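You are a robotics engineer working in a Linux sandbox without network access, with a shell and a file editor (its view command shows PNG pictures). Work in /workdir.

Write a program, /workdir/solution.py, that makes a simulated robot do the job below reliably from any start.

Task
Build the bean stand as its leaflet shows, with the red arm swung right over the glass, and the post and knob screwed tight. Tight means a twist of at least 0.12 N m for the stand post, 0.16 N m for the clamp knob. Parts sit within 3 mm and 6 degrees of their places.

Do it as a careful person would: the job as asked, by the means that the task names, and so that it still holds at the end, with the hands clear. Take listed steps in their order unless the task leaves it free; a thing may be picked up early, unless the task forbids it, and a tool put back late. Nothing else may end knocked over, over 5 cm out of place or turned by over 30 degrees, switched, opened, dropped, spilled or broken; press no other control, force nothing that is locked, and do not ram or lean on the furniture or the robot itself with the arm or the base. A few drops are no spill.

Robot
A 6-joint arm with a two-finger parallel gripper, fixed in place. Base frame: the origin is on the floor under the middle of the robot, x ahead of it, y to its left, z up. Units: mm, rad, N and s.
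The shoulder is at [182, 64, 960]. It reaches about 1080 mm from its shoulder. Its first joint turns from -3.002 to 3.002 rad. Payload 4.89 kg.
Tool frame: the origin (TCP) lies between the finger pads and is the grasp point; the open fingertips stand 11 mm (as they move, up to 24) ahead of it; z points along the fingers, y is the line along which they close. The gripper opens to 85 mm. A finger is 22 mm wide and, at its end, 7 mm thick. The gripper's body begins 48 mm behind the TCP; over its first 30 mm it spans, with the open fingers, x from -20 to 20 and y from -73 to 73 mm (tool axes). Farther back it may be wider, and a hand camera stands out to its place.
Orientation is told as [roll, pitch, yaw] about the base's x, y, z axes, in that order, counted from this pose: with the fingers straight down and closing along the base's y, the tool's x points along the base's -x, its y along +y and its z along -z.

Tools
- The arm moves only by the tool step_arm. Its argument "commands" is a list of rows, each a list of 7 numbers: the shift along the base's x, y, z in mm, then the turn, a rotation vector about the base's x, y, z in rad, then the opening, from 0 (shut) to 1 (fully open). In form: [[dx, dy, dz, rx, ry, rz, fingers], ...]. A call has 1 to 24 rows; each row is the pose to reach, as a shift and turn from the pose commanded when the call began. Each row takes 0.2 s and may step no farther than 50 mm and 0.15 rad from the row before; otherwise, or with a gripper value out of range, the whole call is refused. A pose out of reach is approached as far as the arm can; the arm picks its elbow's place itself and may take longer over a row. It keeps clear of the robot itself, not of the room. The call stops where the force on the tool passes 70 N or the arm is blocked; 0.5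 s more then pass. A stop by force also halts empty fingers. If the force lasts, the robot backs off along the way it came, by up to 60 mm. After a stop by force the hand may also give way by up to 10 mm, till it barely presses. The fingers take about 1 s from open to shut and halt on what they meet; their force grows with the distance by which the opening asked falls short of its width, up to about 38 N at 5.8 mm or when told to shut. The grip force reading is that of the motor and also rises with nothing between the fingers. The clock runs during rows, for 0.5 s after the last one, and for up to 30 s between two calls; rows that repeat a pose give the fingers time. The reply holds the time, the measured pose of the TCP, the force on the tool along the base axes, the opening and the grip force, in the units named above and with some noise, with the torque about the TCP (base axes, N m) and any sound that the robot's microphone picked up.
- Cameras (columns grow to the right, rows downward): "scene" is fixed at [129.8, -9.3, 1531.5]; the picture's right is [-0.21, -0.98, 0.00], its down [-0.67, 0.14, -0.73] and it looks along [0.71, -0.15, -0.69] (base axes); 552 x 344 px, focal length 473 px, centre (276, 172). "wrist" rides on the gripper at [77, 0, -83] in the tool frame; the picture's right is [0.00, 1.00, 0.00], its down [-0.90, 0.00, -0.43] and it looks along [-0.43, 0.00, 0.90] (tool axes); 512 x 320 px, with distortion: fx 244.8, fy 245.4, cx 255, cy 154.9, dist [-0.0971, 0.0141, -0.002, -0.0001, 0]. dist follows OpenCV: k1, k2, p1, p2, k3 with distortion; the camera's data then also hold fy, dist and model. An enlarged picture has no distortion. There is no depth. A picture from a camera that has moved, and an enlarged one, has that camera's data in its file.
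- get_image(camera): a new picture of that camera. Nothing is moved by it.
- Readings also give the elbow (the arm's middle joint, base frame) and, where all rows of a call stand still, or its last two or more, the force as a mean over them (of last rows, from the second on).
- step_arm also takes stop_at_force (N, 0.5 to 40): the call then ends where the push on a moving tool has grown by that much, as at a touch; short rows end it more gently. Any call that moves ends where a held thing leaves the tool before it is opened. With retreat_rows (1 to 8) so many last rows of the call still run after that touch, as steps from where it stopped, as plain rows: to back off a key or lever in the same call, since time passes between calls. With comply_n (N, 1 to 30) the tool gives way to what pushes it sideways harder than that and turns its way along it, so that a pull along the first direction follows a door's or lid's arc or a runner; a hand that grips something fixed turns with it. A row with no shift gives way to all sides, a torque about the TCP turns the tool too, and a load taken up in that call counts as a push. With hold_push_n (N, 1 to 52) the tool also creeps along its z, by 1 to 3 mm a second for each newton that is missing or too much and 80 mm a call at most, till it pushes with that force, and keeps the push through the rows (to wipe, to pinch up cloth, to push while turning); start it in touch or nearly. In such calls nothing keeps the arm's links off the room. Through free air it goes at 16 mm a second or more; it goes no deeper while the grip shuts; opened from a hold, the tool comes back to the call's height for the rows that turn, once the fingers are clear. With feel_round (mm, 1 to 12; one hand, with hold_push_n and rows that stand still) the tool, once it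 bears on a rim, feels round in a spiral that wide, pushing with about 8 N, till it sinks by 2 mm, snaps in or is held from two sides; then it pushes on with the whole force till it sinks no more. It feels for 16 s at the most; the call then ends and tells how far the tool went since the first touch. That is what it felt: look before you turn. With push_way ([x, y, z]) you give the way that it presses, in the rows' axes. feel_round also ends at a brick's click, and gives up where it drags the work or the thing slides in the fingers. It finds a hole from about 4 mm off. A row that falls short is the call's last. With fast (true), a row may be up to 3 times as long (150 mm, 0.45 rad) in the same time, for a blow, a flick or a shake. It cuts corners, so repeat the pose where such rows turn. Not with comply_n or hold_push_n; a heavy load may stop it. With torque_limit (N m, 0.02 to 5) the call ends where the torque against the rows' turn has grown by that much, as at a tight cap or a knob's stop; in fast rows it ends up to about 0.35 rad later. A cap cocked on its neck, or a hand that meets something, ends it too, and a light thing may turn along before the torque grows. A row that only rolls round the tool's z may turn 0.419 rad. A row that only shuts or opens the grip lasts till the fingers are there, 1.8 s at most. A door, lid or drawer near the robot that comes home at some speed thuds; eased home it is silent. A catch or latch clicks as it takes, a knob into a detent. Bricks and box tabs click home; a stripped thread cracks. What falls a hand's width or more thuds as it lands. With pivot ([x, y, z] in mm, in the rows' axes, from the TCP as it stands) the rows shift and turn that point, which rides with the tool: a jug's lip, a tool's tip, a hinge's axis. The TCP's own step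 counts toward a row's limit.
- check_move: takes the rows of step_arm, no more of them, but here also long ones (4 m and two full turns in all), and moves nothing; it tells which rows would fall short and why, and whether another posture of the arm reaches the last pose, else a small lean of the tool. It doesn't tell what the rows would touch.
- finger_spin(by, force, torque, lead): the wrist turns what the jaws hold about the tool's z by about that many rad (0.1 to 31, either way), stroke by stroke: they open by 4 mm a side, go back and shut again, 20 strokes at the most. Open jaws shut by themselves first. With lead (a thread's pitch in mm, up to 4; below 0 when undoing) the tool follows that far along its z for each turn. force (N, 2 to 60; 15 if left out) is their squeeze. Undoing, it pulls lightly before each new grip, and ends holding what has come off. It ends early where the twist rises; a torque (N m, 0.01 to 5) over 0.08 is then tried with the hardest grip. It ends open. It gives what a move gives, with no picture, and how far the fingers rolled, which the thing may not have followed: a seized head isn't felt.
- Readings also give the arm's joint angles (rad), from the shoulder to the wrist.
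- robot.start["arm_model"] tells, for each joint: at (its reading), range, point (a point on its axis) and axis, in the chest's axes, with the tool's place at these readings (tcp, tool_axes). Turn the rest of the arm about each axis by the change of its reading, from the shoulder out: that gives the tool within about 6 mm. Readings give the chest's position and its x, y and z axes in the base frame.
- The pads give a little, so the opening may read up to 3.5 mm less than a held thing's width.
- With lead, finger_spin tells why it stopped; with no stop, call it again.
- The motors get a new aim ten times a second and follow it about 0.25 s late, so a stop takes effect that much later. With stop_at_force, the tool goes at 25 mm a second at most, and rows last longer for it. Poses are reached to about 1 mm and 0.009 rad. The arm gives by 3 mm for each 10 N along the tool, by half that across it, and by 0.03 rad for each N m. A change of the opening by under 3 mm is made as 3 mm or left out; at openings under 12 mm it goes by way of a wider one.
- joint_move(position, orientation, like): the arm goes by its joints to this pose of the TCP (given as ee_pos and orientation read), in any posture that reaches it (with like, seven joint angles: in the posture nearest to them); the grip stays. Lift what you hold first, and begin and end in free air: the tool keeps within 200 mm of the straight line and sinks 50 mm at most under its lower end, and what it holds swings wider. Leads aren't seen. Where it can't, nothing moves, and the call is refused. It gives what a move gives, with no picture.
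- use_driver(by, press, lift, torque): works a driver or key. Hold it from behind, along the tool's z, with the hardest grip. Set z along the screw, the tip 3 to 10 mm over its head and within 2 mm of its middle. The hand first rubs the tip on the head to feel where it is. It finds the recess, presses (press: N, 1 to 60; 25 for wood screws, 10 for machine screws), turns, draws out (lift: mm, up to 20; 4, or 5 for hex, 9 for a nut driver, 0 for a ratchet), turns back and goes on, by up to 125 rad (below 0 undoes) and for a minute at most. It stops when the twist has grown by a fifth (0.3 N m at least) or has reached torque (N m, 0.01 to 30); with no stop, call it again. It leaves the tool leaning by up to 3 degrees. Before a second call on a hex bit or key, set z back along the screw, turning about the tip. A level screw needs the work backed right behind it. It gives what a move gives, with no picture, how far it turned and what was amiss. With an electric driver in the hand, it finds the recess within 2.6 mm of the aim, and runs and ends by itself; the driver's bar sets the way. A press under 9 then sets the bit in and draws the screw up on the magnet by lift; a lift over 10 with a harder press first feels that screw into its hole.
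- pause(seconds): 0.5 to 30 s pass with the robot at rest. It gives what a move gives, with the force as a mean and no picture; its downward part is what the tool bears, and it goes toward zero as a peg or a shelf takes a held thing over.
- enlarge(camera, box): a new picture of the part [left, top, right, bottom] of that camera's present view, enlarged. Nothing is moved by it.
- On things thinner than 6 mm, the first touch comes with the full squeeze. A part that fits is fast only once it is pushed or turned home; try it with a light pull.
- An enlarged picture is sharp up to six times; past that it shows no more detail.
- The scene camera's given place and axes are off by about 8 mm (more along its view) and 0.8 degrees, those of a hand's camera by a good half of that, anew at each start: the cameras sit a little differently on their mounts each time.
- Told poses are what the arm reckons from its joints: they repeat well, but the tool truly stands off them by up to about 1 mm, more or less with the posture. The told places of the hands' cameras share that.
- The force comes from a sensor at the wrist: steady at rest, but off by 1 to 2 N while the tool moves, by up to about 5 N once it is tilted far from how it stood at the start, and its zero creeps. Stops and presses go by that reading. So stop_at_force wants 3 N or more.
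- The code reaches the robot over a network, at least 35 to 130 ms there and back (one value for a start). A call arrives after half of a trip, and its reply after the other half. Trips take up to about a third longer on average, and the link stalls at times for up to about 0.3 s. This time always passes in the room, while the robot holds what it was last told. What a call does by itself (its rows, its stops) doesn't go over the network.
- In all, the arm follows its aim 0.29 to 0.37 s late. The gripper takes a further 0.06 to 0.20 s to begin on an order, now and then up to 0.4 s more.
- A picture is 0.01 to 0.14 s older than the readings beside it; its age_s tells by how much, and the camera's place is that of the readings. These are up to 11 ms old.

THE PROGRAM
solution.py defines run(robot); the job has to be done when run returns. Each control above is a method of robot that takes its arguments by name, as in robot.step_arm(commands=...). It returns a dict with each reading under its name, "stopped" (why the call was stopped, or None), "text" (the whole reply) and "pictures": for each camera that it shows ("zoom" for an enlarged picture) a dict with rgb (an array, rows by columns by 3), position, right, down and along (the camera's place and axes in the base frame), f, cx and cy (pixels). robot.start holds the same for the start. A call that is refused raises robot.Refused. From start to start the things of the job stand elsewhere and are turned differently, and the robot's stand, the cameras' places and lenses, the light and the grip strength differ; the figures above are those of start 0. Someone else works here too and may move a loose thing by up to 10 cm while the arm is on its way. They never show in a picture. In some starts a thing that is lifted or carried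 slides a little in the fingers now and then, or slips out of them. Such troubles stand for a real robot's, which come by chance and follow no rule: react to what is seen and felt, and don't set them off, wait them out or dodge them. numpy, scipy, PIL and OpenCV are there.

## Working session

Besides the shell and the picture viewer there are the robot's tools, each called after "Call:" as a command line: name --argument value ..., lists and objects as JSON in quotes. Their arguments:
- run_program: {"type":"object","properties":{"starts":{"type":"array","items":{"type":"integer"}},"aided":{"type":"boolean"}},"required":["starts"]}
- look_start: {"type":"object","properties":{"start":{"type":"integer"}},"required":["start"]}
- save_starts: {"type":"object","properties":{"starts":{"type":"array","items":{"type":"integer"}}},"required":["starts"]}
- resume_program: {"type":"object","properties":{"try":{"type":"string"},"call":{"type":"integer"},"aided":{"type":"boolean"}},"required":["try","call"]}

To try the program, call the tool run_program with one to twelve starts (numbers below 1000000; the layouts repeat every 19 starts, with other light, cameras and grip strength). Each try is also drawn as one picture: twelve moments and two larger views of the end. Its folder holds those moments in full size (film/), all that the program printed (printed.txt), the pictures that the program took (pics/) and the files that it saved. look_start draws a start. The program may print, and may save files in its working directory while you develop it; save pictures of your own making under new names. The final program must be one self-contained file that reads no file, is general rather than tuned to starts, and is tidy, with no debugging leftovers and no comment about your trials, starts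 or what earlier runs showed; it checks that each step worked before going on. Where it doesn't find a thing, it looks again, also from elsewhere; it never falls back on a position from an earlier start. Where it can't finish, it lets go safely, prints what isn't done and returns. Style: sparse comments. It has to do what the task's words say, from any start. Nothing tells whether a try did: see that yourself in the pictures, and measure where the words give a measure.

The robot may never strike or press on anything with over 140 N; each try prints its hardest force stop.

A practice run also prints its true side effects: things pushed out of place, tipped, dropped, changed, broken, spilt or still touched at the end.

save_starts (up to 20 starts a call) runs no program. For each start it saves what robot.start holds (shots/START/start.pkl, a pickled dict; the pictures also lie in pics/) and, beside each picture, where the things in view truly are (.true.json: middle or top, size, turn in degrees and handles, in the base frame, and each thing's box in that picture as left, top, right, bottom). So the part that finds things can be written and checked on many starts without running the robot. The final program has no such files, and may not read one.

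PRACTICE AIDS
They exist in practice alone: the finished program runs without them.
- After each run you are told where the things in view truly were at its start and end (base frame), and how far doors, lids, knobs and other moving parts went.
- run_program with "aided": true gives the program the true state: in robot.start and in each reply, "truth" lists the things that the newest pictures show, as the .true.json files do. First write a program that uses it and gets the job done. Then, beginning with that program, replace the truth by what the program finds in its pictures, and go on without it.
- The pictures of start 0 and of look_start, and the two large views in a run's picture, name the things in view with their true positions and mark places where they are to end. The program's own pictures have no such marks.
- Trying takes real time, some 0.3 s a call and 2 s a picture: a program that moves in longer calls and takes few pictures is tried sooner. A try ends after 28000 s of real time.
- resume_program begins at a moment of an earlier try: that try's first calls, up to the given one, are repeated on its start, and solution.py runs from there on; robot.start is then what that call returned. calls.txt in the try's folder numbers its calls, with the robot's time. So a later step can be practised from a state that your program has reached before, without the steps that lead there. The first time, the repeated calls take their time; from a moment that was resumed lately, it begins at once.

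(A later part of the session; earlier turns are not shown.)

```bash
cd /workdir; for s in 4 13 9; do echo == $s; grep -v "^    \|^Trace\|^  File" runs/017_start$s/log.txt | tail -n +12 | grep -i "twist\|tighten\|sleeve\|arm \|MOVED\|rolled\|measure post" | cut -c1-190; done; echo == 0; tail -4 runs/017_start0/log.txt | cut -c1-400
```

```text
== 4
  [11] measure post [537.64  99.23 734.7 ] 0.68 [0. 0.] [0.64 0.23 0.  ]
['chest axes: [[1.0, 0.0, 0.0], [0.0, 1.0, 0.0], [0.0, 0.0, 1.0]]', 'fingers rolled: 15.603', 'strokes: 7'] [747.7  100.8  851.8    0.05   0.02]
['chest axes: [[1.0, 0.0, 0.0], [0.0, 1.0, 0.0], [0.0, 0.0, 1.0]]', 'fingers rolled: 0.646', 'strokes: 1'] [747.8  100.7  851.6   -0.59   0.02]
  [15] measure post [746.81 101.5  746.49] 0.73 [0. 0.] [0.01 0.87 1.41]
  [16] measure post [746.51 101.14 746.52] 0.8 [0. 0.] [-0.29 -0.36  0.03]
  twist 0.67 0.01 None [3.2, 0.8, 2.2]
  twist -0.21 0.01 None [3.3, 1.3, 2.3]
  twist -1.09 0.14 None [2.6, 1.7, 2.7]
  twist -1.41 -0.13 stopped in row 10: the torque grew by the amount asked; the commanded pose is now the measured one [1.0, 0.6, 0.1]
  twist -2.29 0.21 None [0.5, -0.2, 0.0]
tightened post 0.21 {'base': -38.0, 'post': -66.0, 'arm': -59.0, 'knob': -31.0}
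  [18] measure post [747.14 101.57 745.11] 0.71 [0. 0.] [ 0.32 -0.93 -0.94]
  [19] measure sleeve [734.25 -43.26 730.89] 0.96 [0. 0.] [0.25 0.74 0.19]
gripped sleeve [-0.11  0.39  0.35] 22.1 36.8 [0.26 0.  ]
  [20] measure post [747.11 100.81 745.99] 0.85 [0. 0.] [-0.03 -0.76  0.88]
  [21] hold sleeve [792.02  99.55 893.38] 0.98 [ 0.87 -0.28 -0.67] [-0.02 -0.19  0.  ]
  [22] hold sleeve [747.54 100.91 882.33] 0.99 [-0.09 -0.08  0.16] [ 0.01 -0.    0.  ]
over seat sleeve [0.43 0.1  4.14] [-0.03 -0.1 ] [-0.05  0.  ]
inserted sleeve [ 0.17 -0.43 46.86] [-0.1, 0.5, 0.2] stopped in row 9: the force on the tool changed by as much as was asked; the commanded pose now lies on the row's line, as far along as t
<run_path>.Trouble: the sleeve did not go in
== 13
  [11] measure post [714.8  134.22 734.79] 0.59 [0. 0.] [ 0.8   0.22 -0.05]
['chest axes: [[1.0, 0.0, 0.0], [0.0, 1.0, 0.0], [0.0, 0.0, 1.0]]', 'fingers rolled: 15.603', 'strokes: 7'] [935.7  167.2  851.6    0.13   0.  ]
['chest axes: [[1.0, 0.0, 0.0], [0.0, 1.0, 0.0], [0.0, 0.0, 1.0]]', 'fingers rolled: 0.646', 'strokes: 1'] [935.7  167.4  851.5   -0.51   0.  ]
  [15] measure post [936.54 166.81 745.21] 0.68 [0. 0.] [0.5  0.14 0.09]
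  [16] measure post [936.55 167.11 745.57] 0.68 [0. 0.] [0.01 0.3  0.36]
  twist 0.76 -0.01 None [-3.4, -1.5, 0.3]
  twist -0.12 -0.01 None [-3.8, -1.7, 0.6]
  twist -0.99 -0.06 stopped in row 22: the torque grew by the amount asked; the commanded pose is now the measured one [-0.5, -0.9, -0.3]
  twist -1.29 -0.12 stopped in row 9: the torque grew by the amount asked; the commanded pose is now the measured one [0.5, 0.1, -0.8]
  twist -2.1 -0.17 stopped in row 22: the torque grew by the amount asked; the commanded pose is now the measured one [0.4, -0.2, -0.8]
  twist 1.49 -0.16 stopped in row 5: the torque grew by the amount asked; the commanded pose is now the measured one [0.3, 0.3, -0.3]
  twist 0.61 0.3 None [-0.5, -0.7, -0.3]
tightened post 0.3 {'base': -44.0, 'post': -58.0, 'arm': -56.0, 'knob': 84.0}
  [18] measure post [936.43 167.14 745.32] 0.7 [0. 0.] [ 0.08  0.44 -0.19]
  [19] measure sleeve [ 924.22 -227.51  730.93] 0.98 [0. 0.] [ 0.22 -0.51  0.09]
gripped sleeve [-0.7  -0.23 -0.11] 21.8 34.1 [-0.41 -0.15]
  [20] measure post [936.21 166.49 745.49] 0.57 [0. 0.] [-0.22 -0.66  0.18]
  [21] hold sleeve [981.47 169.05 892.5 ] 1.0 [ 0.14 -0.11 -0.05] [ 0.03 -0.32 -0.  ]
  [22] hold sleeve [936.35 166.69 882.  ] 1.0 [ 0.03 -0.04 -0.07] [ 0.03 -0.08 -0.  ]
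over seat sleeve [0.13 0.2  4.31] [-0.04 -0.05] [ 0.04 -0.14]
inserted sleeve [ 0.37  0.44 47.01] [-0.1, -0.8, -0.3] stopped in row 9: the force on the tool changed by as much as was asked; the commanded pose now lies on the row's line, as far along as
<run_path>.Trouble: the sleeve did not go in
== 9
  [11] measure post [607.75  28.72 733.99] 0.65 [0. 0.] [-0.25  0.72  0.04]
['chest axes: [[1.0, 0.0, 0.0], [0.0, 1.0, 0.0], [0.0, 0.0, 1.0]]', 'fingers rolled: 15.603', 'strokes: 7'] [907.3  -22.   851.5   -0.08   0.  ]
['chest axes: [[1.0, 0.0, 0.0], [0.0, 1.0, 0.0], [0.0, 0.0, 1.0]]', 'fingers rolled: 0.646', 'strokes: 1'] [907.1  -22.4  851.3   -0.73   0.  ]
  [15] measure post [906.31 -21.8  744.62] 0.63 [0. 0.] [-0.02  0.46  0.85]
  [16] measure post [906.3  -22.07 745.08] 0.62 [0. 0.] [-0.01 -0.26  0.46]
  twist 0.54 0.01 None [-0.1, -0.2, -0.2]
  twist -0.34 0.02 None [-0.2, 0.1, 0.3]
  twist -1.2 -0.16 stopped in row 22: the torque grew by the amount asked; the commanded pose is now the measured one [-0.1, -0.2, 0.0]
  twist -1.6 -0.17 stopped in row 11: the torque grew by the amount asked; the commanded pose is now the measured one [-0.3, -0.2, -0.3]
  twist -1.99 -0.19 stopped in row 11: the torque grew by the amount asked; the commanded pose is now the measured one [-0.4, -0.3, -0.2]
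  twist 1.4 -0.2 stopped in row 3: the torque grew by the amount asked; the commanded pose is now the measured one [0.0, 0.3, -0.1]
  twist 0.52 0.11 None [1.8, -3.7, 0.1]
  twist 0.48 -0.2 stopped in row 3: the torque grew by the amount asked; the commanded pose is now the measured one [-0.3, -1.1, 0.3]
  twist -0.4 0.28 None [-0.5, -4.2, -0.1]
tightened post 0.28 {'base': 149.0, 'post': -74.0, 'arm': 14.0, 'knob': 132.0}
  [18] measure post [906.37 -21.72 744.78] 0.52 [0. 0.] [ 0.48 -0.3  -0.33]
  [19] measure sleeve [ 715.61 -163.25  729.99] 0.94 [0. 0.] [-0.39  0.75  0.04]
gripped sleeve [-0.21 -0.55  0.45] 22.0 38.2 [-0.7  0. ]
  [20] measure post [906.31 -22.14 744.82] 0.76 [0. 0.] [-0.05 -0.42  0.04]
  [21] hold sleeve [951.46 -29.43 891.16] 0.97 [-0.94  0.02  0.65] [ 0.03 -0.23  0.  ]
  [22] hold sleeve [905.74 -21.14 880.97] 0.95 [ 0.06  0.02 -0.09] [ 0.01 -0.05  0.  ]
over seat sleeve [-0.58  1.    3.95] [-0.01 -0.21] [-0.18  0.  ]
inserted sleeve [ 0.21  0.28 -1.13] [0.1, -0.2, 0.8] stopped in row 19: the force on the tool changed by as much as was asked; the commanded pose now lies on the row's line, as far along as 
  [23] measure sleeve [906.06 -21.35 815.44] 0.87 [0. 0.] [-0.26  0.79 -0.58]
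placed sleeve [-0.26  0.79 -0.58] [0. 0.] 0.0
  [24] measure arm [627.66 -73.73 729.57] 0.93 [0. 0.] [ 0.09  0.09 -0.38]
gripped arm [ 0.49 -0.54 -0.34] 14.0 38.2 [0.25 0.  ]
  [26] measure post [906.88 -20.7  745.8 ] 0.72 [0. 0.] [-1.1   0.26  1.02]
  [27] hold arm [897.96  23.93 892.53] 0.89 [ 0.16 -0.37  0.  ] [-0.08 -0.01 -0.04]
  [28] hold arm [906.81 -20.38 882.63] 0.95 [ 0.27 -0.05 -0.58] [ 0.02  0.29 -0.07]
over seat arm [-0.07  0.32  4.63] [-0.12  0.17] [2.61 0.  ]
inserted arm [ 0.5  -0.62 15.59] [-0.1, -0.3, -0.7] stopped in row 10: the force on the tool changed by as much as was asked; the commanded pose now lies on the row's line, as far along as t
<run_path>.Trouble: the arm did not go in
== 0
  [11] measure post [679.08  98.38 733.99] 0.72 [0. 0.] [ 0.08 -0.62  0.04]
gripped post [ 0.26 -0.08 -0.19] 12.0 37.4 [0.33 0.  ]
DROPPED post 100.6 [916.2  128.1  875.3    0.02   0.  ] ['chest axes: [[1.0, 0.0, 0.0], [0.0, 1.0, 0.0], [0.0, 0.0, 1.0]]', 'stopped in row 22: the held thing left the tool; the commanded pose is now the measured one']
[{'name': 'stand post', 'centre': [755.0, -5.0, 745.0], 'size': [20.0, 20.0, 132.0], 'yaw': -71.0, 'tilt': 100, 'foot_top_z': [722.0, 768.0]}, {'name': 'stand post', 'centre': [755.0, -5.0, 745.0], 'size': [20.0, 20.0, 132.0], 'yaw': -71.0, 'tilt': 100, 'foot_top_z': [722.0, 768.0]}]
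```

```bash
cd /workdir && ls -la . dev runs && wc -l dev/*.py && cat dev/p1_head.py dev/p2_shapes.py
```

```text
.:
total 92
drwxr-xr-x  9 agent agent  4096 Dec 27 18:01 .
drwxr-xr-x 22 root  root   4096 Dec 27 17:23 ..
drwxr-xr-x  2 agent agent  4096 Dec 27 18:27 __pycache__
drwxr-xr-x  2 agent agent  4096 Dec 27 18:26 dev
drwxr-xr-x  2 agent agent  4096 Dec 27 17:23 pics
drwxr-xr-x 27 agent agent  4096 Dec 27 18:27 runs
drwxr-xr-x 21 agent agent  4096 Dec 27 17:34 shots
-rw-r--r--  1 agent agent 55917 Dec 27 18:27 solution.py
drwxr-xr-x  3 agent agent  4096 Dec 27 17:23 start0
drwxr-xr-x  2 agent agent  4096 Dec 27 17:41 v

dev:
total 124
drwxr-xr-x 2 agent agent  4096 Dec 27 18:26 .
drwxr-xr-x 9 agent agent  4096 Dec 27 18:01 ..
-rw-r--r-- 1 agent agent  1520 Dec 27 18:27 aided_main.py
-rw-r--r-- 1 agent agent  2017 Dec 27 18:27 debug.py
-rw-r--r-- 1 agent agent   939 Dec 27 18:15 exp1.py
-rw-r--r-- 1 agent agent  1107 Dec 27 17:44 grid.py
-rw-r--r-- 1 agent agent  2411 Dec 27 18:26 lib.py
-rw-r--r-- 1 agent agent  2081 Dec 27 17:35 mini.py
-rw-r--r-- 1 agent agent   119 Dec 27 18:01 mk.sh
-rw-r--r-- 1 agent agent   507 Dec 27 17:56 notes.py
-rw-r--r-- 1 agent agent  2484 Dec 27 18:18 p1_head.py
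-rw-r--r-- 1 agent agent  7178 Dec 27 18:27 p2_shapes.py
-rw-r--r-- 1 agent agent 11999 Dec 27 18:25 p3_vision.py
-rw-r--r-- 1 agent agent  7300 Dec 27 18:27 p5_motion.py
-rw-r--r-- 1 agent agent 23419 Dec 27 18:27 p7_job.py
-rw-r--r-- 1 agent agent   366 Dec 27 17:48 t1.py
-rw-r--r-- 1 agent agent  1066 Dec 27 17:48 t2.py
-rw-r--r-- 1 agent agent  1082 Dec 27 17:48 t3.py
-rw-r--r-- 1 agent agent  2894 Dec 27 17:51 t4.py
-rw-r--r-- 1 agent agent  1562 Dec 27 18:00 t5.py
-rw-r--r-- 1 agent agent  1259 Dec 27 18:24 t6.py
-rw-r--r-- 1 agent agent   846 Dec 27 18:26 t7.py

runs:
total 108
drwxr-xr-x 27 agent agent 4096 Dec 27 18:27 .
drwxr-xr-x  9 agent agent 4096 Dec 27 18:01 ..
drwxr-xr-x  3 agent agent 4096 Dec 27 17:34 002_start1
drwxr-xr-x  4 agent agent 4096 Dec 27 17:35 003_start4
drwxr-xr-x  4 agent agent 4096 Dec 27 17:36 004_start4
drwxr-xr-x  4 agent agent 4096 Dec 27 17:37 005_start4
drwxr-xr-x  4 agent agent 4096 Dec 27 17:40 006_start4
drwxr-xr-x  4 agent agent 4096 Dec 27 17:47 007_start4
drwxr-xr-x  4 agent agent 4096 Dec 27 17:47 007_start5
drwxr-xr-x  4 agent agent 4096 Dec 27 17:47 007_start8
drwxr-xr-x  4 agent agent 4096 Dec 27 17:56 008_start5
drwxr-xr-x  4 agent agent 4096 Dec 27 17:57 009_start5
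drwxr-xr-x  4 agent agent 4096 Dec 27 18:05 010_start5
drwxr-xr-x  4 agent agent 4096 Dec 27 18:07 011_start5
drwxr-xr-x  4 agent agent 4096 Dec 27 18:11 012_start5
drwxr-xr-x  4 agent agent 4096 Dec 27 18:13 013_start5
drwxr-xr-x  4 agent agent 4096 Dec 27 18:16 014_start5
drwxr-xr-x  4 agent agent 4096 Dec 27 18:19 015_start4
drwxr-xr-x  4 agent agent 4096 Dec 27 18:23 015_start8
drwxr-xr-x  4 agent agent 4096 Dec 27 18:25 016_start0
drwxr-xr-x  4 agent agent 4096 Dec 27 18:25 016_start13
drwxr-xr-x  4 agent agent 4096 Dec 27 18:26 016_start4
drwxr-xr-x  4 agent agent 4096 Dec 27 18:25 016_start9
drwxr-xr-x  4 agent agent 4096 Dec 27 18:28 017_start0
drwxr-xr-x  4 agent agent 4096 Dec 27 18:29 017_start13
drwxr-xr-x  4 agent agent 4096 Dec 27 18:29 017_start4
drwxr-xr-x  4 agent agent 4096 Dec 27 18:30 017_start9
   37 dev/aided_main.py
   36 dev/debug.py
   22 dev/exp1.py
   14 dev/grid.py
   40 dev/lib.py
   40 dev/mini.py
   10 dev/notes.py
   91 dev/p1_head.py
  130 dev/p2_shapes.py
  254 dev/p3_vision.py
  164 dev/p5_motion.py
  456 dev/p7_job.py
   10 dev/t1.py
   25 dev/t2.py
   18 dev/t3.py
   48 dev/t4.py
   29 dev/t5.py
   21 dev/t6.py
   17 dev/t7.py
 1462 total
"""Builds the bean stand: cradle, glass, post, sleeve, arm, knob, hopper, rod and cover."""
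import re
from dataclasses import dataclass, field

import cv2
import numpy as np
from scipy import ndimage
from scipy.optimize import least_squares
from scipy.spatial import cKDTree
from scipy.spatial.transform import Rotation

UP = np.array([0.0, 0.0, 1.0])
FINGERS_DOWN = np.diag([-1.0, 1.0, -1.0])
FULL_OPENING = 85.0
BENCH_GUESS = 730.0

# The wrist camera on its mount: place, and the picture's right, down and along, in tool axes.
LENS_AT = np.array([77.0, 0.0, -84.0])
LENS_AXES = np.array([[0.0, 1.0, 0.0], [-0.9028, 0.0, -0.43], [-0.43, 0.0, 0.9028]])


class Trouble(Exception):
    """A step did not work out."""


class Dropped(Trouble):
    """The held part has left the fingers."""


def spin(rotvec):
    return Rotation.from_rotvec(rotvec).as_matrix()


def unit(v):
    return v / np.maximum(np.linalg.norm(v, axis=-1, keepdims=True), 1e-9)


def heading(angle):
    return np.array([np.cos(angle), np.sin(angle), 0.0])


def wrap(angle):
    return (angle + np.pi) % (2 * np.pi) - np.pi


def apart(a, b):
    """Horizontal distance."""
    return np.linalg.norm(np.asarray(a)[..., :2] - np.asarray(b)[..., :2], axis=-1)


def circle(radius, height=0.0, count=24):
    angle = (np.arange(count) + 0.5) * 2 * np.pi / count
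    return np.stack([radius * np.cos(angle), radius * np.sin(angle), np.full(count, height)], -1)


@dataclass
class Frame:
    """A place and three axes (columns)."""
    at: np.ndarray
    axes: np.ndarray = field(default_factory=lambda: np.eye(3))

    def outer(self, points):
        return np.asarray(points) @ self.axes.T + self.at

    def inner(self, points):
        return (np.asarray(points) - self.at) @ self.axes

    def __matmul__(self, other):
        return Frame(self.outer(other.at), self.axes @ other.axes)

    def inverse(self):
        return Frame(-self.at @ self.axes, self.axes.T)

    @property
    def yaw(self):
        return np.arctan2(self.axes[1, 0], self.axes[0, 0])


def upright(at, yaw=0.0):
    return Frame(np.array(at, float), spin(UP * yaw))


def tool_frame(pose):
    """A pose is x, y, z, yaw and the tilt about the line along which the fingers close."""
    return Frame(np.array(pose[:3], float), spin(UP * pose[3]) @ spin([0, pose[4], 0]) @ FINGERS_DOWN)


def tip_reach(opening):
    """How far the fingertips stand ahead of the TCP."""
    return np.sqrt(57.0 ** 2 - (opening / 2 - 5.5) ** 2) - 32.4


# ---------------------------------------------------------------- shapes of the parts

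class Turned:
    """A round body: its (radius, height) section, the corners that show as circles, and rolled rims."""

    GRAIN = 4.0

    def __init__(self, section, circles, x=0.0, skip=None, beads=()):
        self.section, self.circles, self.skip, self.beads = np.array(section, float), circles, skip, beads
        self.centre = np.array([x, 0.0, 0.0])
        self.radius, self.height = self.section.max(0)
        size = np.ceil(self.section.max(0) * self.GRAIN).astype(int) + 4
        solid = np.zeros(size[::-1], np.uint8)
        cv2.fillPoly(solid, [np.round(self.section * self.GRAIN).astype(np.int32)], 1)
        self.solid = cv2.erode(solid, np.ones((3, 3), np.uint8)).astype(bool)

    def holds(self, points):
        row = np.round(points[..., 2] * self.GRAIN).astype(int)
        col = np.round(apart(points, self.centre) * self.GRAIN).astype(int)
        rows, cols = self.solid.shape
        return self.solid[np.clip(row, 0, rows - 1), np.minimum(col, cols - 1)] & (row > 0)

    def edges(self, eye):
        """Points and tangents of the circles and of the outline seen from the eye."""
        points, tangents = [], []
        for radius, height in self.circles:
            ring = circle(radius, height, int(24 + 2.4 * radius))
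            if self.skip:
                ring = ring[~self.skip(ring)]
            points.append(ring + self.centre)
            tangents.append(unit(np.cross(UP, ring)))
        view = eye - self.centre
        for radius, height, thickness in self.beads:
            ring = circle(radius, height, int(24 + 2.4 * radius))
            along = unit(np.cross(UP, ring))
            for side in (-0.5, 0.5):
                points.append(ring + self.centre + side * thickness * unit(np.cross(along, view - ring)))
                tangents.append(along)
        for (r0, h0), (r1, h1) in zip(self.section[:-1], self.section[1:]):
            if h1 - h0 < 5 or r0 == 0:
                continue
            cosine = (r0 + (r1 - r0) / (h1 - h0) * (view[2] - h0)) / max(np.hypot(*view[:2]), 1e-6)
            if abs(cosine) > 0.8:
                continue
            for side in (-1, 1):
                out = heading(np.arctan2(view[1], view[0]) + side * np.arccos(cosine))
                foot, top = out * r0 + UP * h0, out * r1 + UP * h1
                line = np.linspace(foot, top, int((h1 - h0) / 2.5) + 3)[1:-1]
                points.append(line + self.centre)
                tangents.append(np.tile(unit(top - foot), (len(line), 1)))
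        return np.vstack(points), np.vstack(tangents)

    def cover(self):
        """Points that span the body from above."""
        rings = [circle(r, self.section[self.section[:, 0] >= r - 1e-6, 1].max(), int(8 + 3 * r))
                 for r in np.linspace(0, self.radius, int(self.radius / 2) + 2)]
        return np.vstack(rings) + self.centre


class Slab:
    """A box that lies on z = 0, with the edges of its top that are of use."""

    def __init__(self, x0, x1, half_width, height, ends):
        self.low, self.high = np.array([x0, -half_width, 0.0]), np.array([x1, half_width, height])
        self.height = height
        corners = np.array([[x0, -half_width, height], [x1, -half_width, height],
                            [x1, half_width, height], [x0, half_width, height]], float)
        sides = [(corners[i], corners[(i + 1) % 4]) for i in range(0, 4, 1 if ends else 2)]
        lines = [np.linspace(a, b, 20)[2:-2] for a, b in sides]
        self.points = np.vstack(lines)
        self.tangents = np.vstack([np.tile(unit(line[-1] - line[0]), (len(line), 1)) for line in lines])

    def holds(self, points):
        return np.all((points > self.low + 0.3) & (points < self.high - 0.3), axis=-1)

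    def edges(self, eye):
        return self.points, self.tangents

    def cover(self):
        x, y = np.meshgrid(*(np.arange(self.low[i], self.high[i] + 0.1, 2.0) for i in (0, 1)))
        return np.stack([x.ravel(), y.ravel(), np.full(x.size, self.height)], -1)


class Shape:
    def __init__(self, *bodies, clear=False):
        self.bodies, self.clear = bodies, clear
        self.height = max(body.height for body in bodies)
        self.cover = np.vstack([body.cover() for body in bodies])

    def hides(self, points, eye):
        steps = np.concatenate([np.arange(0.7, 8, 0.7), np.arange(8, 110, 2.0)])
        rays = points[:, None] + unit(eye - points)[:, None] * steps[:, None]
        return np.any([body.holds(rays).any(1) for body in self.bodies], axis=0)

    def edges(self, eye):
        points, tangents = (np.vstack(x) for x in zip(*(body.edges(eye) for body in self.bodies)))
        seen = np.ones(len(points), bool) if self.clear else ~self.hides(points, eye)
        return points[seen], tangents[seen]


SPAN = 100.0  # from the post's axis to the glass's
PLATE_TOP = 14.0
SHAPES = {
    "base": Shape(Turned([(29.9, 0), (33.3, 0), (33.3, 18.7), (31, 18.7), (29.9, 17.6)],
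                         [(33.3, 18.7), (29.9, 17.6)], x=SPAN),
                  Turned([(0, 13), (3.9, 13), (3.9, 22.1), (3, 23.2), (0, 23.2)], [(3, 23.2), (3.9, 22.1)]),
                  Slab(-40, 150, 50, PLATE_TOP, ends=True)),
    "cradle": Shape(Turned([(0, 0), (28.9, 0), (28.9, 24), (26.3, 24), (25.55, 23.3), (25.55, 3), (0, 3)],
                           [(28.9, 24), (25.55, 23.3), (28.8, 0.6)])),
    "glass": Shape(Turned([(0, 0), (23.5, 0), (27.6, 63.5), (29, 65), (28.2, 66), (0, 66)],
                          [(26.8, 63.8), (23.35, 0)], beads=[(28.15, 65.05, 1.9)]), clear=True),
    "post": Shape(Turned([(0, 0), (9.95, 0), (9.95, 70.8), (6, 70.8), (6, 119.8), (3.9, 121), (3.9, 131), (3, 132.2),
                          (0, 132.2)], [(9.95, 0), (9.95, 11.1), (9.95, 12.25), (9.95, 70.6), (6, 119.8), (3, 132.2)])),
    "sleeve": Shape(Turned([(6.45, 0), (10.9, 0), (10.9, 30), (7.3, 30), (6.45, 29.2)],
                           [(10.9, 30), (6.45, 29.2), (10.9, 0.4)])),
    "arm": Shape(Turned([(6.4, 0), (12.95, 0), (12.95, 22), (6.4, 22)], [(12.95, 22), (6.4, 22)]),
                 Turned([(13.1, 0), (18.95, 0), (18.95, 14), (14.1, 14), (13.1, 13)], [(18.95, 14), (13.1, 13)],
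                        x=SPAN, skip=lambda p: (p[:, 0] < -15) & (np.abs(p[:, 1]) < 8)),
                 Slab(11, 82, 7, 14, ends=False)),
    "knob": Shape(Turned([(0, 0), (8, 0), (8, 4.3), (17.7, 4.3), (17.7, 19.4), (15.7, 21.3), (0, 21.3)],
                         [(15.7, 21.3), (17.6, 19.4), (17.7, 4.3)])),
    "hopper": Shape(Turned([(8, 0), (12.5, 0), (12.5, 30), (17, 30), (17, 34), (28, 50.4), (28, 85), (24.6, 85),
                            (24.6, 51), (13, 34), (8, 34)], [(27.95, 85), (24.6, 84.8), (28, 50.4)])),
    "rod": Shape(Turned([(0, 0), (7.7, 0), (7.7, 11.8), (11.5, 11.8), (11.5, 15.8), (6, 15.8), (6, 103.3), (4.3, 105),
                         (0, 105)], [(11.5, 15.8), (11.4, 11.8), (6, 103.3), (4.3, 105)])),
    "cover": Shape(Turned([(6.85, 0), (23.5, 0), (23.5, 6.2), (28.45, 6.2), (28.45, 10.1), (11.8, 10.1), (11.8, 24),
                           (6.85, 24)], [(28.45, 10.1), (28.4, 6.2), (11.8, 24), (6.85, 24)])),
}
```

```bash
cd /workdir && cat dev/p3_vision.py dev/p5_motion.py
```

```text
# ---------------------------------------------------------------- pictures

EDGE_NOISE = 0.5


class Mount:
    """Where the wrist camera truly sits, against its told place: a shift and a turn in its own axes."""

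    def __init__(self):
        self.error = np.zeros(6)

    def true(self, told):
        return told @ Frame(self.error[:3], spin(self.error[3:]))


class Picture:
    def __init__(self, data, mount, opening=FULL_OPENING):
        self.mount, self.opening = mount, opening
        self.rgb = np.asarray(data["rgb"], np.float32)
        self.size = np.array(self.rgb.shape[1::-1])
        self.focal = np.array([data["f"], data.get("fy", data["f"])], float)
        self.centre = np.array([data["cx"], data["cy"]], float)
        self.dist = data.get("dist")
        axes = np.array([data["right"], data["down"], data["along"]], float).T
        self.told = Frame(np.array(data["position"], float), Rotation.from_matrix(axes).as_matrix())
        self.tool = self.told @ Frame(LENS_AT, Rotation.from_matrix(LENS_AXES.T).as_matrix()).inverse()
        self.smooth = cv2.GaussianBlur(self.rgb, (0, 0), 0.6 if self.dist is not None else 1.0)
        self.fields = {}

    @property
    def lens(self):
        return self.mount.true(self.told)

    def pixels(self, points, lens=None):
        q = (lens or self.lens).inner(points)
        xy = np.clip(q[..., :2] / np.maximum(q[..., 2:], 1.0), -1.7, 1.7)
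        if self.dist is not None:
            k1, k2, p1, p2, k3 = self.dist
            x, y = xy[..., 0], xy[..., 1]
            r2 = x * x + y * y
            radial = 1 + r2 * (k1 + r2 * (k2 + r2 * k3))
            xy = np.stack([x * radial + 2 * p1 * x * y + p2 * (r2 + 2 * x * x),
                           y * radial + p1 * (r2 + 2 * y * y) + 2 * p2 * x * y], -1)
        return xy * self.focal + self.centre

    def scale(self, point):
        """Pixels to a millimetre at that point."""
        return self.focal[0] / max(self.lens.inner(point)[2], 1.0)

    def shows(self, points, margin=3):
        """Which points lie in the picture and are not hidden by the fingers."""
        uv = self.pixels(points)
        inside = np.all((uv > margin) & (uv < self.size - 1 - margin), axis=-1)
        eye = self.tool.inner(self.lens.at)
        ray = self.tool.inner(points) - eye
        inside &= self.lens.inner(points)[..., 2] > 20
        for low, high in hand_blocks(self.opening):
            with np.errstate(divide="ignore", invalid="ignore"):
                a, b = (low - eye) / ray, (high - eye) / ray
            inside &= np.minimum(a, b).max(-1) > np.minimum(np.maximum(a, b).min(-1), 1.0)
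        return inside

    def edge_field(self, blur):
        """The colour gradient's outer product, levelled so that faint and strong edges count much alike."""
        if blur not in self.fields:
            light = cv2.blur(self.smooth.mean(2), (9, 9))[..., None] + 60
            dx, dy = (cv2.Sobel(self.smooth, -1, *way, scale=0.125) / light for way in ((1, 0), (0, 1)))
            product = np.stack([(dx * dx).sum(2), (dx * dy).sum(2), (dy * dy).sum(2)], -1)
            product /= (product[..., 0] + product[..., 2])[..., None] + 0.035 ** 2
            self.fields[blur] = cv2.GaussianBlur(product, (0, 0), blur)
        return self.fields[blur]

    def colours(self, uv, image=None):
        flat = uv.reshape(-1, uv.shape[-2], 2).astype(np.float32)
        image = self.smooth if image is None else image
        found = cv2.remap(image, flat, None, cv2.INTER_LINEAR, borderMode=cv2.BORDER_REPLICATE)
        return found.reshape(uv.shape[:-1] + image.shape[2:])


def hand_blocks(opening):
    """Boxes in tool axes that enclose the fingers, their links and the palm."""
    half, tip = opening / 2, tip_reach(opening)
    blocks = [([-21, -45, -110], [21, 45, -46])]
    for x, y0, y1, z0, z1 in [(12, half - 0.5, half + 16, tip - 40, tip + 1.5),
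                              (21, half / 2 - 3, half + 34, -100, tip - 45),
                              (17, half - 6, half + 30, tip - 50, tip - 33)]:
        blocks += [([-x, y0, z0], [x, y1, z1]), ([-x, -y1, z0], [x, -y0, z1])]
    return [(np.array(low, float), np.array(high, float)) for low, high in blocks]


@dataclass
class Match:
    """Points of a part's edges, and where a picture shows them."""
    picture: Picture
    points: np.ndarray
    found: np.ndarray
    normals: np.ndarray
    weights: np.ndarray

    def misses(self, frame, lens=None):
        """How far, in mm, the edges of a part at that frame lie from those seen."""
        off = self.picture.pixels(frame.outer(self.points), lens) - self.found
        return (off * self.normals).sum(1) / self.picture.scale(frame.at)


def outline(picture, shape, frame, others=()):
    """The edges of a part that the picture can show: points in the part, pixels and their normals."""
    eye = picture.lens.at
    points, tangents = shape.edges(frame.inner(eye))
    world = frame.outer(points)
    keep = picture.shows(world)
    for other, where in others:
        keep &= ~other.hides(where.inner(world), where.inner(eye))
    points, tangents = points[keep], tangents[keep]
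    uv = picture.pixels(frame.outer(points))
    along = unit(picture.pixels(frame.outer(points + 0.2 * tangents)) - uv)
    return points, uv, along[:, ::-1] * [1, -1]


def edge_profiles(picture, uv, normals, reach):
    """The contrast across each edge point, at half-pixel steps to either side."""
    steps = np.arange(-np.ceil(reach) - 0.5, np.ceil(reach) + 0.6, 0.5)
    across = uv[:, None] + normals[:, None] * steps[:, None]
    side = normals[:, None, ::-1] * [1, -1]
    values = sum(picture.colours(across + side * k) for k in (-1.5, 0.0, 1.5)) / 3
    slope = np.linalg.norm(values[:, 2:] - values[:, :-2], axis=-1)
    return steps[1:-1], slope / (values.mean((1, 2))[:, None] + 60)


def match_edges(picture, shape, frame, reach_mm, others=()):
    points, uv, normals = outline(picture, shape, frame, others)
    if len(points) < 12:
        raise Trouble("the part is out of view")
    reach = max(reach_mm * picture.scale(frame.at), 1.5)
    steps, contrast = edge_profiles(picture, uv, normals, reach)
    before, here, after = contrast[:, :-2], contrast[:, 1:-1], contrast[:, 2:]
    merit = np.where((here >= before) & (here > after), np.minimum(here, 0.15), 0)
    merit = merit * np.exp(-1.5 * (steps[1:-1] / reach) ** 2)
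    best = (np.arange(len(points)), merit.argmax(1))
    bend = np.minimum(before[best] - 2 * here[best] + after[best], -1e-9)
    offset = steps[1:-1][best[1]] + np.clip(0.25 * (before[best] - after[best]) / bend, -0.5, 0.5)
    weights = np.clip((here[best] - 0.012) / 0.035, 0, 1) * (merit[best] > 0)
    return Match(picture, points, uv + normals * offset[:, None], normals, weights)


def moved(frame, change, axes=np.eye(3)):
    """The frame shifted and turned about its own origin, both given in those axes."""
    return Frame(frame.at + axes @ change[:3], spin(axes @ change[3:]) @ frame.axes)


def edge_support(picture, uv, normals, blur):
    """How strongly, from 0 to 1, the picture shows an edge at those pixels and across those normals."""
    xx, xy, yy = np.moveaxis(picture.colours(uv, picture.edge_field(blur)), -1, 0)
    nx, ny = normals[..., 0], normals[..., 1]
    return np.maximum((xx - yy) * (nx * nx - ny * ny) + 4 * xy * nx * ny, 0)


def combinations(*ticks):
    return np.stack(np.meshgrid(*ticks, indexing="ij"), -1).reshape(-1, len(ticks)).astype(float)


def search(picture, shape, frame, changes, step, others=(), pivot=None, costs=0.0):
    """The frame, after that one of the changes (shift and turn, in the pivot's axes) that suits the picture best."""
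    points, _, normals = outline(picture, shape, frame, others)
    if len(points) < 12:
        raise Trouble("the part is out of view")
    pivot = pivot or Frame(frame.at)
    points = pivot.inner(frame.outer(points))
    turns = spin(changes[:, 3:])
    uv = picture.pixels(pivot.outer(points @ turns.transpose(0, 2, 1) + changes[:, None, :3]))
    blur = round(max(0.6 * step * picture.scale(frame.at), 0.5), 1)
    best = np.argmax(edge_support(picture, uv, normals, blur).mean(1) - costs)
    return pivot @ Frame(changes[best, :3], turns[best]) @ pivot.inverse() @ frame


def slide_onto(picture, shape, frame, reach_mm, others=()):
    """The level shift, within reach, that lays the part's edges best on those of the picture."""
    for reach, step in ((reach_mm, 0.7), (0.75, 0.25)):
        ticks = np.arange(-reach, reach + 0.01, step)
        frame = search(picture, shape, frame, combinations(ticks, ticks, 0, 0, 0, 0), step, others)
    return frame


def robust_solve(misses, x, weights, softness, rounds):
    """Gauss-Newton that discounts misses beyond the softness; x is in units of its own doubt."""
    for _ in range(rounds):
        miss = misses(x)
        slopes = np.array([misses(x + d) - miss for d in 0.01 * np.eye(len(x))]).T / 0.01
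        w = weights / (1 + (miss / softness) ** 2) ** 2 / EDGE_NOISE ** 2
        x = x - np.linalg.solve(slopes.T @ (slopes * w[:, None]) + np.eye(len(x)), slopes.T @ (w * miss) + x)
    return x


def fit_part(pictures, shape, frame, doubt, reaches=(1.5, 0.8, 0.5), axes=np.eye(3), others=()):
    """Fits a part's frame to pictures. doubt: how far it may be off in each of its six ways.

    Returns the frame, the share of its edges that the pictures bear out, and the matches.
    """
    doubt = np.array(doubt, float)
    free = np.flatnonzero(doubt)

    def at(x):
        change = np.zeros(6)
        change[free] = x * doubt[free]
        return moved(frame, change, axes)

    x = np.zeros(len(free))
    for reach in reaches:
        matches = [match_edges(p, shape, at(x), reach, others) for p in pictures]
        weights = np.concatenate([m.weights for m in matches])
        x = robust_solve(lambda y: np.concatenate([m.misses(at(y)) for m in matches]), x, weights, 0.6 * reach, 3)
    close = [np.abs(m.misses(at(x))) < max(0.3, 0.7 / m.picture.scale(frame.at)) for m in matches]
    return at(x), float(np.mean(weights * np.concatenate(close))), matches


def calibrate(mount, sightings, bench):
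    """Finds the camera's mounting error and the bench's height from round parts seen from many poses.

    sightings: for each part, its name, rough frame and pictures. Returns the height and the scatter.
    """
    places = [frame.at[:2].copy() for _, frame, _ in sightings]
    for slide, reaches in ((9.0, (1.5, 0.8)), (2.0, (0.8, 0.5))):
        found = []
        for index, (name, _, pictures) in enumerate(sightings):
            for picture in pictures:
                try:
                    frame = slide_onto(picture, SHAPES[name], upright([*places[index], bench]), slide)
                    _, share, (match,) = fit_part([picture], SHAPES[name], frame, [2, 2, slide, 0, 0, 0], reaches)
                except Trouble:
                    continue
                if share > 0.45:
                    found.append((index, match))
        if len(found) < 6:
            raise Trouble("too few sightings to calibrate the camera")

        doubt = np.array([5.0] * 3 + [0.01] * 3 + [10.0] * (1 + 2 * len(places)))
        start = np.concatenate([np.zeros(6), [bench], *places])

        def misses(x):
            values = start + x * doubt
            mount.error = values[:6]
            frames = [upright([*xy, values[6]]) for xy in values[7:].reshape(-1, 2)]
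            return np.concatenate([match.misses(frames[index]) for index, match in found])

        x = np.concatenate([mount.error, np.zeros(len(doubt) - 6)]) / doubt
        weights = np.concatenate([match.weights for _, match in found])
        for softness in (slide * 2, slide / 2, 1.0, 0.6):
            x = robust_solve(misses, x, weights, softness, 2)
        scatter = float(np.median(np.abs(misses(x))[weights > 0.5]))
        values = start + x * doubt
        bench, places = values[6], list(values[7:].reshape(-1, 2))
    return bench, scatter


# ---------------------------------------------------------------- the arm and the room

class Linkage:
    """The arm's reach, from its model."""

    def __init__(self, start):
        model = start["arm_model"]
        point = np.array(model["point"]) + start["chest position"]
        axis = np.array(model["axis"])
        tcp = np.array(model["tcp"]) + start["chest position"]

        def gap(i, j):
            return np.linalg.norm(np.cross(point[j] - point[i], axis[i]))

        self.pivot = np.array([*point[0][:2], point[1][2]])
        self.length = gap(1, 3) + gap(3, 4)
        self.sideways = (point[6] - point[0]) @ axis[1]
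        self.wrist = abs((point[6] - point[4]) @ axis[5])
        self.hand = abs((tcp - point[5]) @ axis[6])
        self.roll_limit = min(np.abs(model["range"][6]))

    def bearing(self, point):
        """The first joint's angle with the wrist over that point."""
        out = np.asarray(point)[:2] - self.pivot[:2]
        return np.arctan2(out[1], out[0]) - np.arcsin(min(self.sideways / np.hypot(*out), 1.0))

    def spare(self, pose):
        """The length left before the elbow is straight; below zero the pose is not to be had."""
        tool = tool_frame(pose)
        centre = tool.outer([0, 0, -self.hand])
        bearing = self.bearing(centre)
        across = heading(bearing + np.pi / 2)
        link = unit(np.cross(across, tool.axes[:, 2]))
        out = centre + self.wrist * link - self.pivot
        stretch = np.linalg.norm(out - (out @ across) * across)
        roll = np.arctan2(np.cross(across, tool.axes[:, 1]) @ tool.axes[:, 2], across @ tool.axes[:, 1])
        roll = bearing - pose[3] + wrap(roll - bearing + pose[3])
        if abs(roll) > self.roll_limit - 0.1 or stretch < 0.4 * self.length:
            return -1.0
        return self.length - 3.0 - stretch


def hand_points(opening):
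    """Points on the outside of the gripper, its camera and the wrist, in tool axes."""
    half, tip = opening / 2, tip_reach(opening)
    boxes = [(-20, 20, 0, 72, -100, -60), (-20, 20, 0, 45, -60, -48), (-20, 20, half, min(half + 42, 75), -60, tip - 55),
             (-16, 16, half, half + 31, tip - 55, tip - 38), (-11, 11, half, half + 14, tip - 38, tip - 7),
             (-11, 11, half, half + 7, tip - 7, tip), (64, 104, 0, 23, -122, -85), (38, 64, 0, 15, -130, -108),
             (-58, -34, 0, 19, -125, -84)]
    points = [circle(radius, z) for radius, z in ((38, -100), (40, -140), (42, -180), (60, -200), (60, -290))]
    for box in boxes:
        ticks = [np.linspace(a, b, int((b - a) / 9) + 2) for a, b in np.reshape(box, (3, 2))]
        block = np.stack(np.meshgrid(*ticks, indexing="ij"), -1)
        outer = np.ones(block.shape[:3], bool)
        outer[1:-1, 1:-1, :-1] = False
        points += [block[outer], block[outer] * [1, -1, 1]]
    return np.vstack(points)


class Relief:
    """The height of whatever stands on the bench, grown by several margins."""

    CELL, CORNER, CELLS = 2.0, np.array([100.0, -800.0]), (600, 800)
    MARGINS = (0, 3, 6, 10, 15, 22)

    def __init__(self, tops, bench):
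        self.bench = bench
        height = np.full(self.CELLS, -1e3, np.float32)
        np.maximum.at(height, self.cells(tops), tops[:, 2])
        self.grown = []
        for margin in self.MARGINS:
            size = 2 * int(np.ceil(margin / self.CELL)) + 3
            disc = cv2.getStructuringElement(cv2.MORPH_ELLIPSE, (size, size))
            self.grown.append(np.maximum(cv2.dilate(height, disc) + 0.7 * margin, bench + 1))

    def cells(self, points):
        index = np.round((points[:, :2] - self.CORNER) / self.CELL).astype(int)
        return tuple(np.clip(index, 0, np.array(self.CELLS) - 1).T)

    def clearance(self, points):
        """The widest margin that all the points keep; below zero, they would strike something."""
        cells = self.cells(points)
        room = -1
        for margin, grown in zip(self.MARGINS, self.grown):
            if np.any(points[:, 2] < grown[cells]):
                break
            room = margin
        return room

    def rise(self, points):
        """How far the points have to be raised to keep the widest margin."""
        return float(np.max(np.maximum(self.grown[-1][self.cells(points)], self.bench + 12) - points[:, 2]))


class Hand:
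    """Moves the tool through absolute poses, and keeps track of the pose that was commanded."""

    def __init__(self, robot):
        self.robot, self.linkage = robot, Linkage(robot.start)
        self.reading = robot.start
        self.order = self.opening / FULL_OPENING
        self.pose = np.zeros(5)
        self.adopt()

    @property
    def opening(self):
        return min(float(self.reading["grip_width"]), FULL_OPENING)

    @property
    def measured(self):
        turn = Rotation.from_euler("xyz", self.reading["orientation"]).as_matrix()
        return Frame(np.array(self.reading["ee_pos"], float), turn @ FINGERS_DOWN)

    def adopt(self):
        """Takes the measured pose for the commanded one."""
        self.aim = self.measured
        _, tilt, yaw = self.reading["orientation"]
        joints = self.reading["joint angles"]
        near = joints[0] - joints[-1]
        self.pose = np.array([*self.aim.at, near + wrap(yaw - near), tilt])

    def follow(self, poses, **options):
        """Runs through the poses, one to a row. Returns whether the last was reached unhindered."""
        for first in range(0, len(poses), 22):
            part = poses[first:first + 22]
            rows = []
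            for pose in part:
                frame = tool_frame(pose)
                turn = Rotation.from_matrix(frame.axes @ self.aim.axes.T).as_rotvec()
                rows.append([*map(float, frame.at - self.aim.at), *map(float, turn), float(self.order)])
            self.reading = self.robot.step_arm(commands=rows, **options)
            self.pose, self.aim = np.array(part[-1]), tool_frame(part[-1])
            text = self.reading["text"]
            if self.reading["stopped"] or "stopped in row" in text or "out of reach" in text:
                self.adopt()
                if "left the tool" in text:
                    raise Dropped("the part slipped out of the fingers")
                return False
        return True

    def line(self, start, end, step):
        """Poses from start to end, eased at both ends and at most step mm apart."""
        way = np.asarray(end, float) - start
        rows = max(np.linalg.norm(way[:3]) / step, np.hypot(*way[3:]) / 0.125)
        count = int(np.ceil(rows + 1.5)) if rows > 1 else 1
        pace = np.minimum(np.minimum(np.arange(1, count + 1), np.arange(count, 0, -1)) / 2, 1.0)
        pace = pace if pace.sum() >= rows else np.ones(count)
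        return list(start + np.outer(np.cumsum(pace) / pace.sum(), way))

    def go(self, *stops, step=40.0, **options):
        poses = [self.pose]
        for stop in stops:
            if not np.allclose(poses[-1], stop, atol=1e-3):
                poses += self.line(poses[-1], stop, step)
        return self.follow(poses[1:] + poses[-1:], **options)

    def raised(self, height):
        return self.pose + [0, 0, height, 0, 0]

    def grip(self, opening):
        self.order = float(np.clip(opening / FULL_OPENING, 0, 1))
        self.follow([self.pose] * 3)
```

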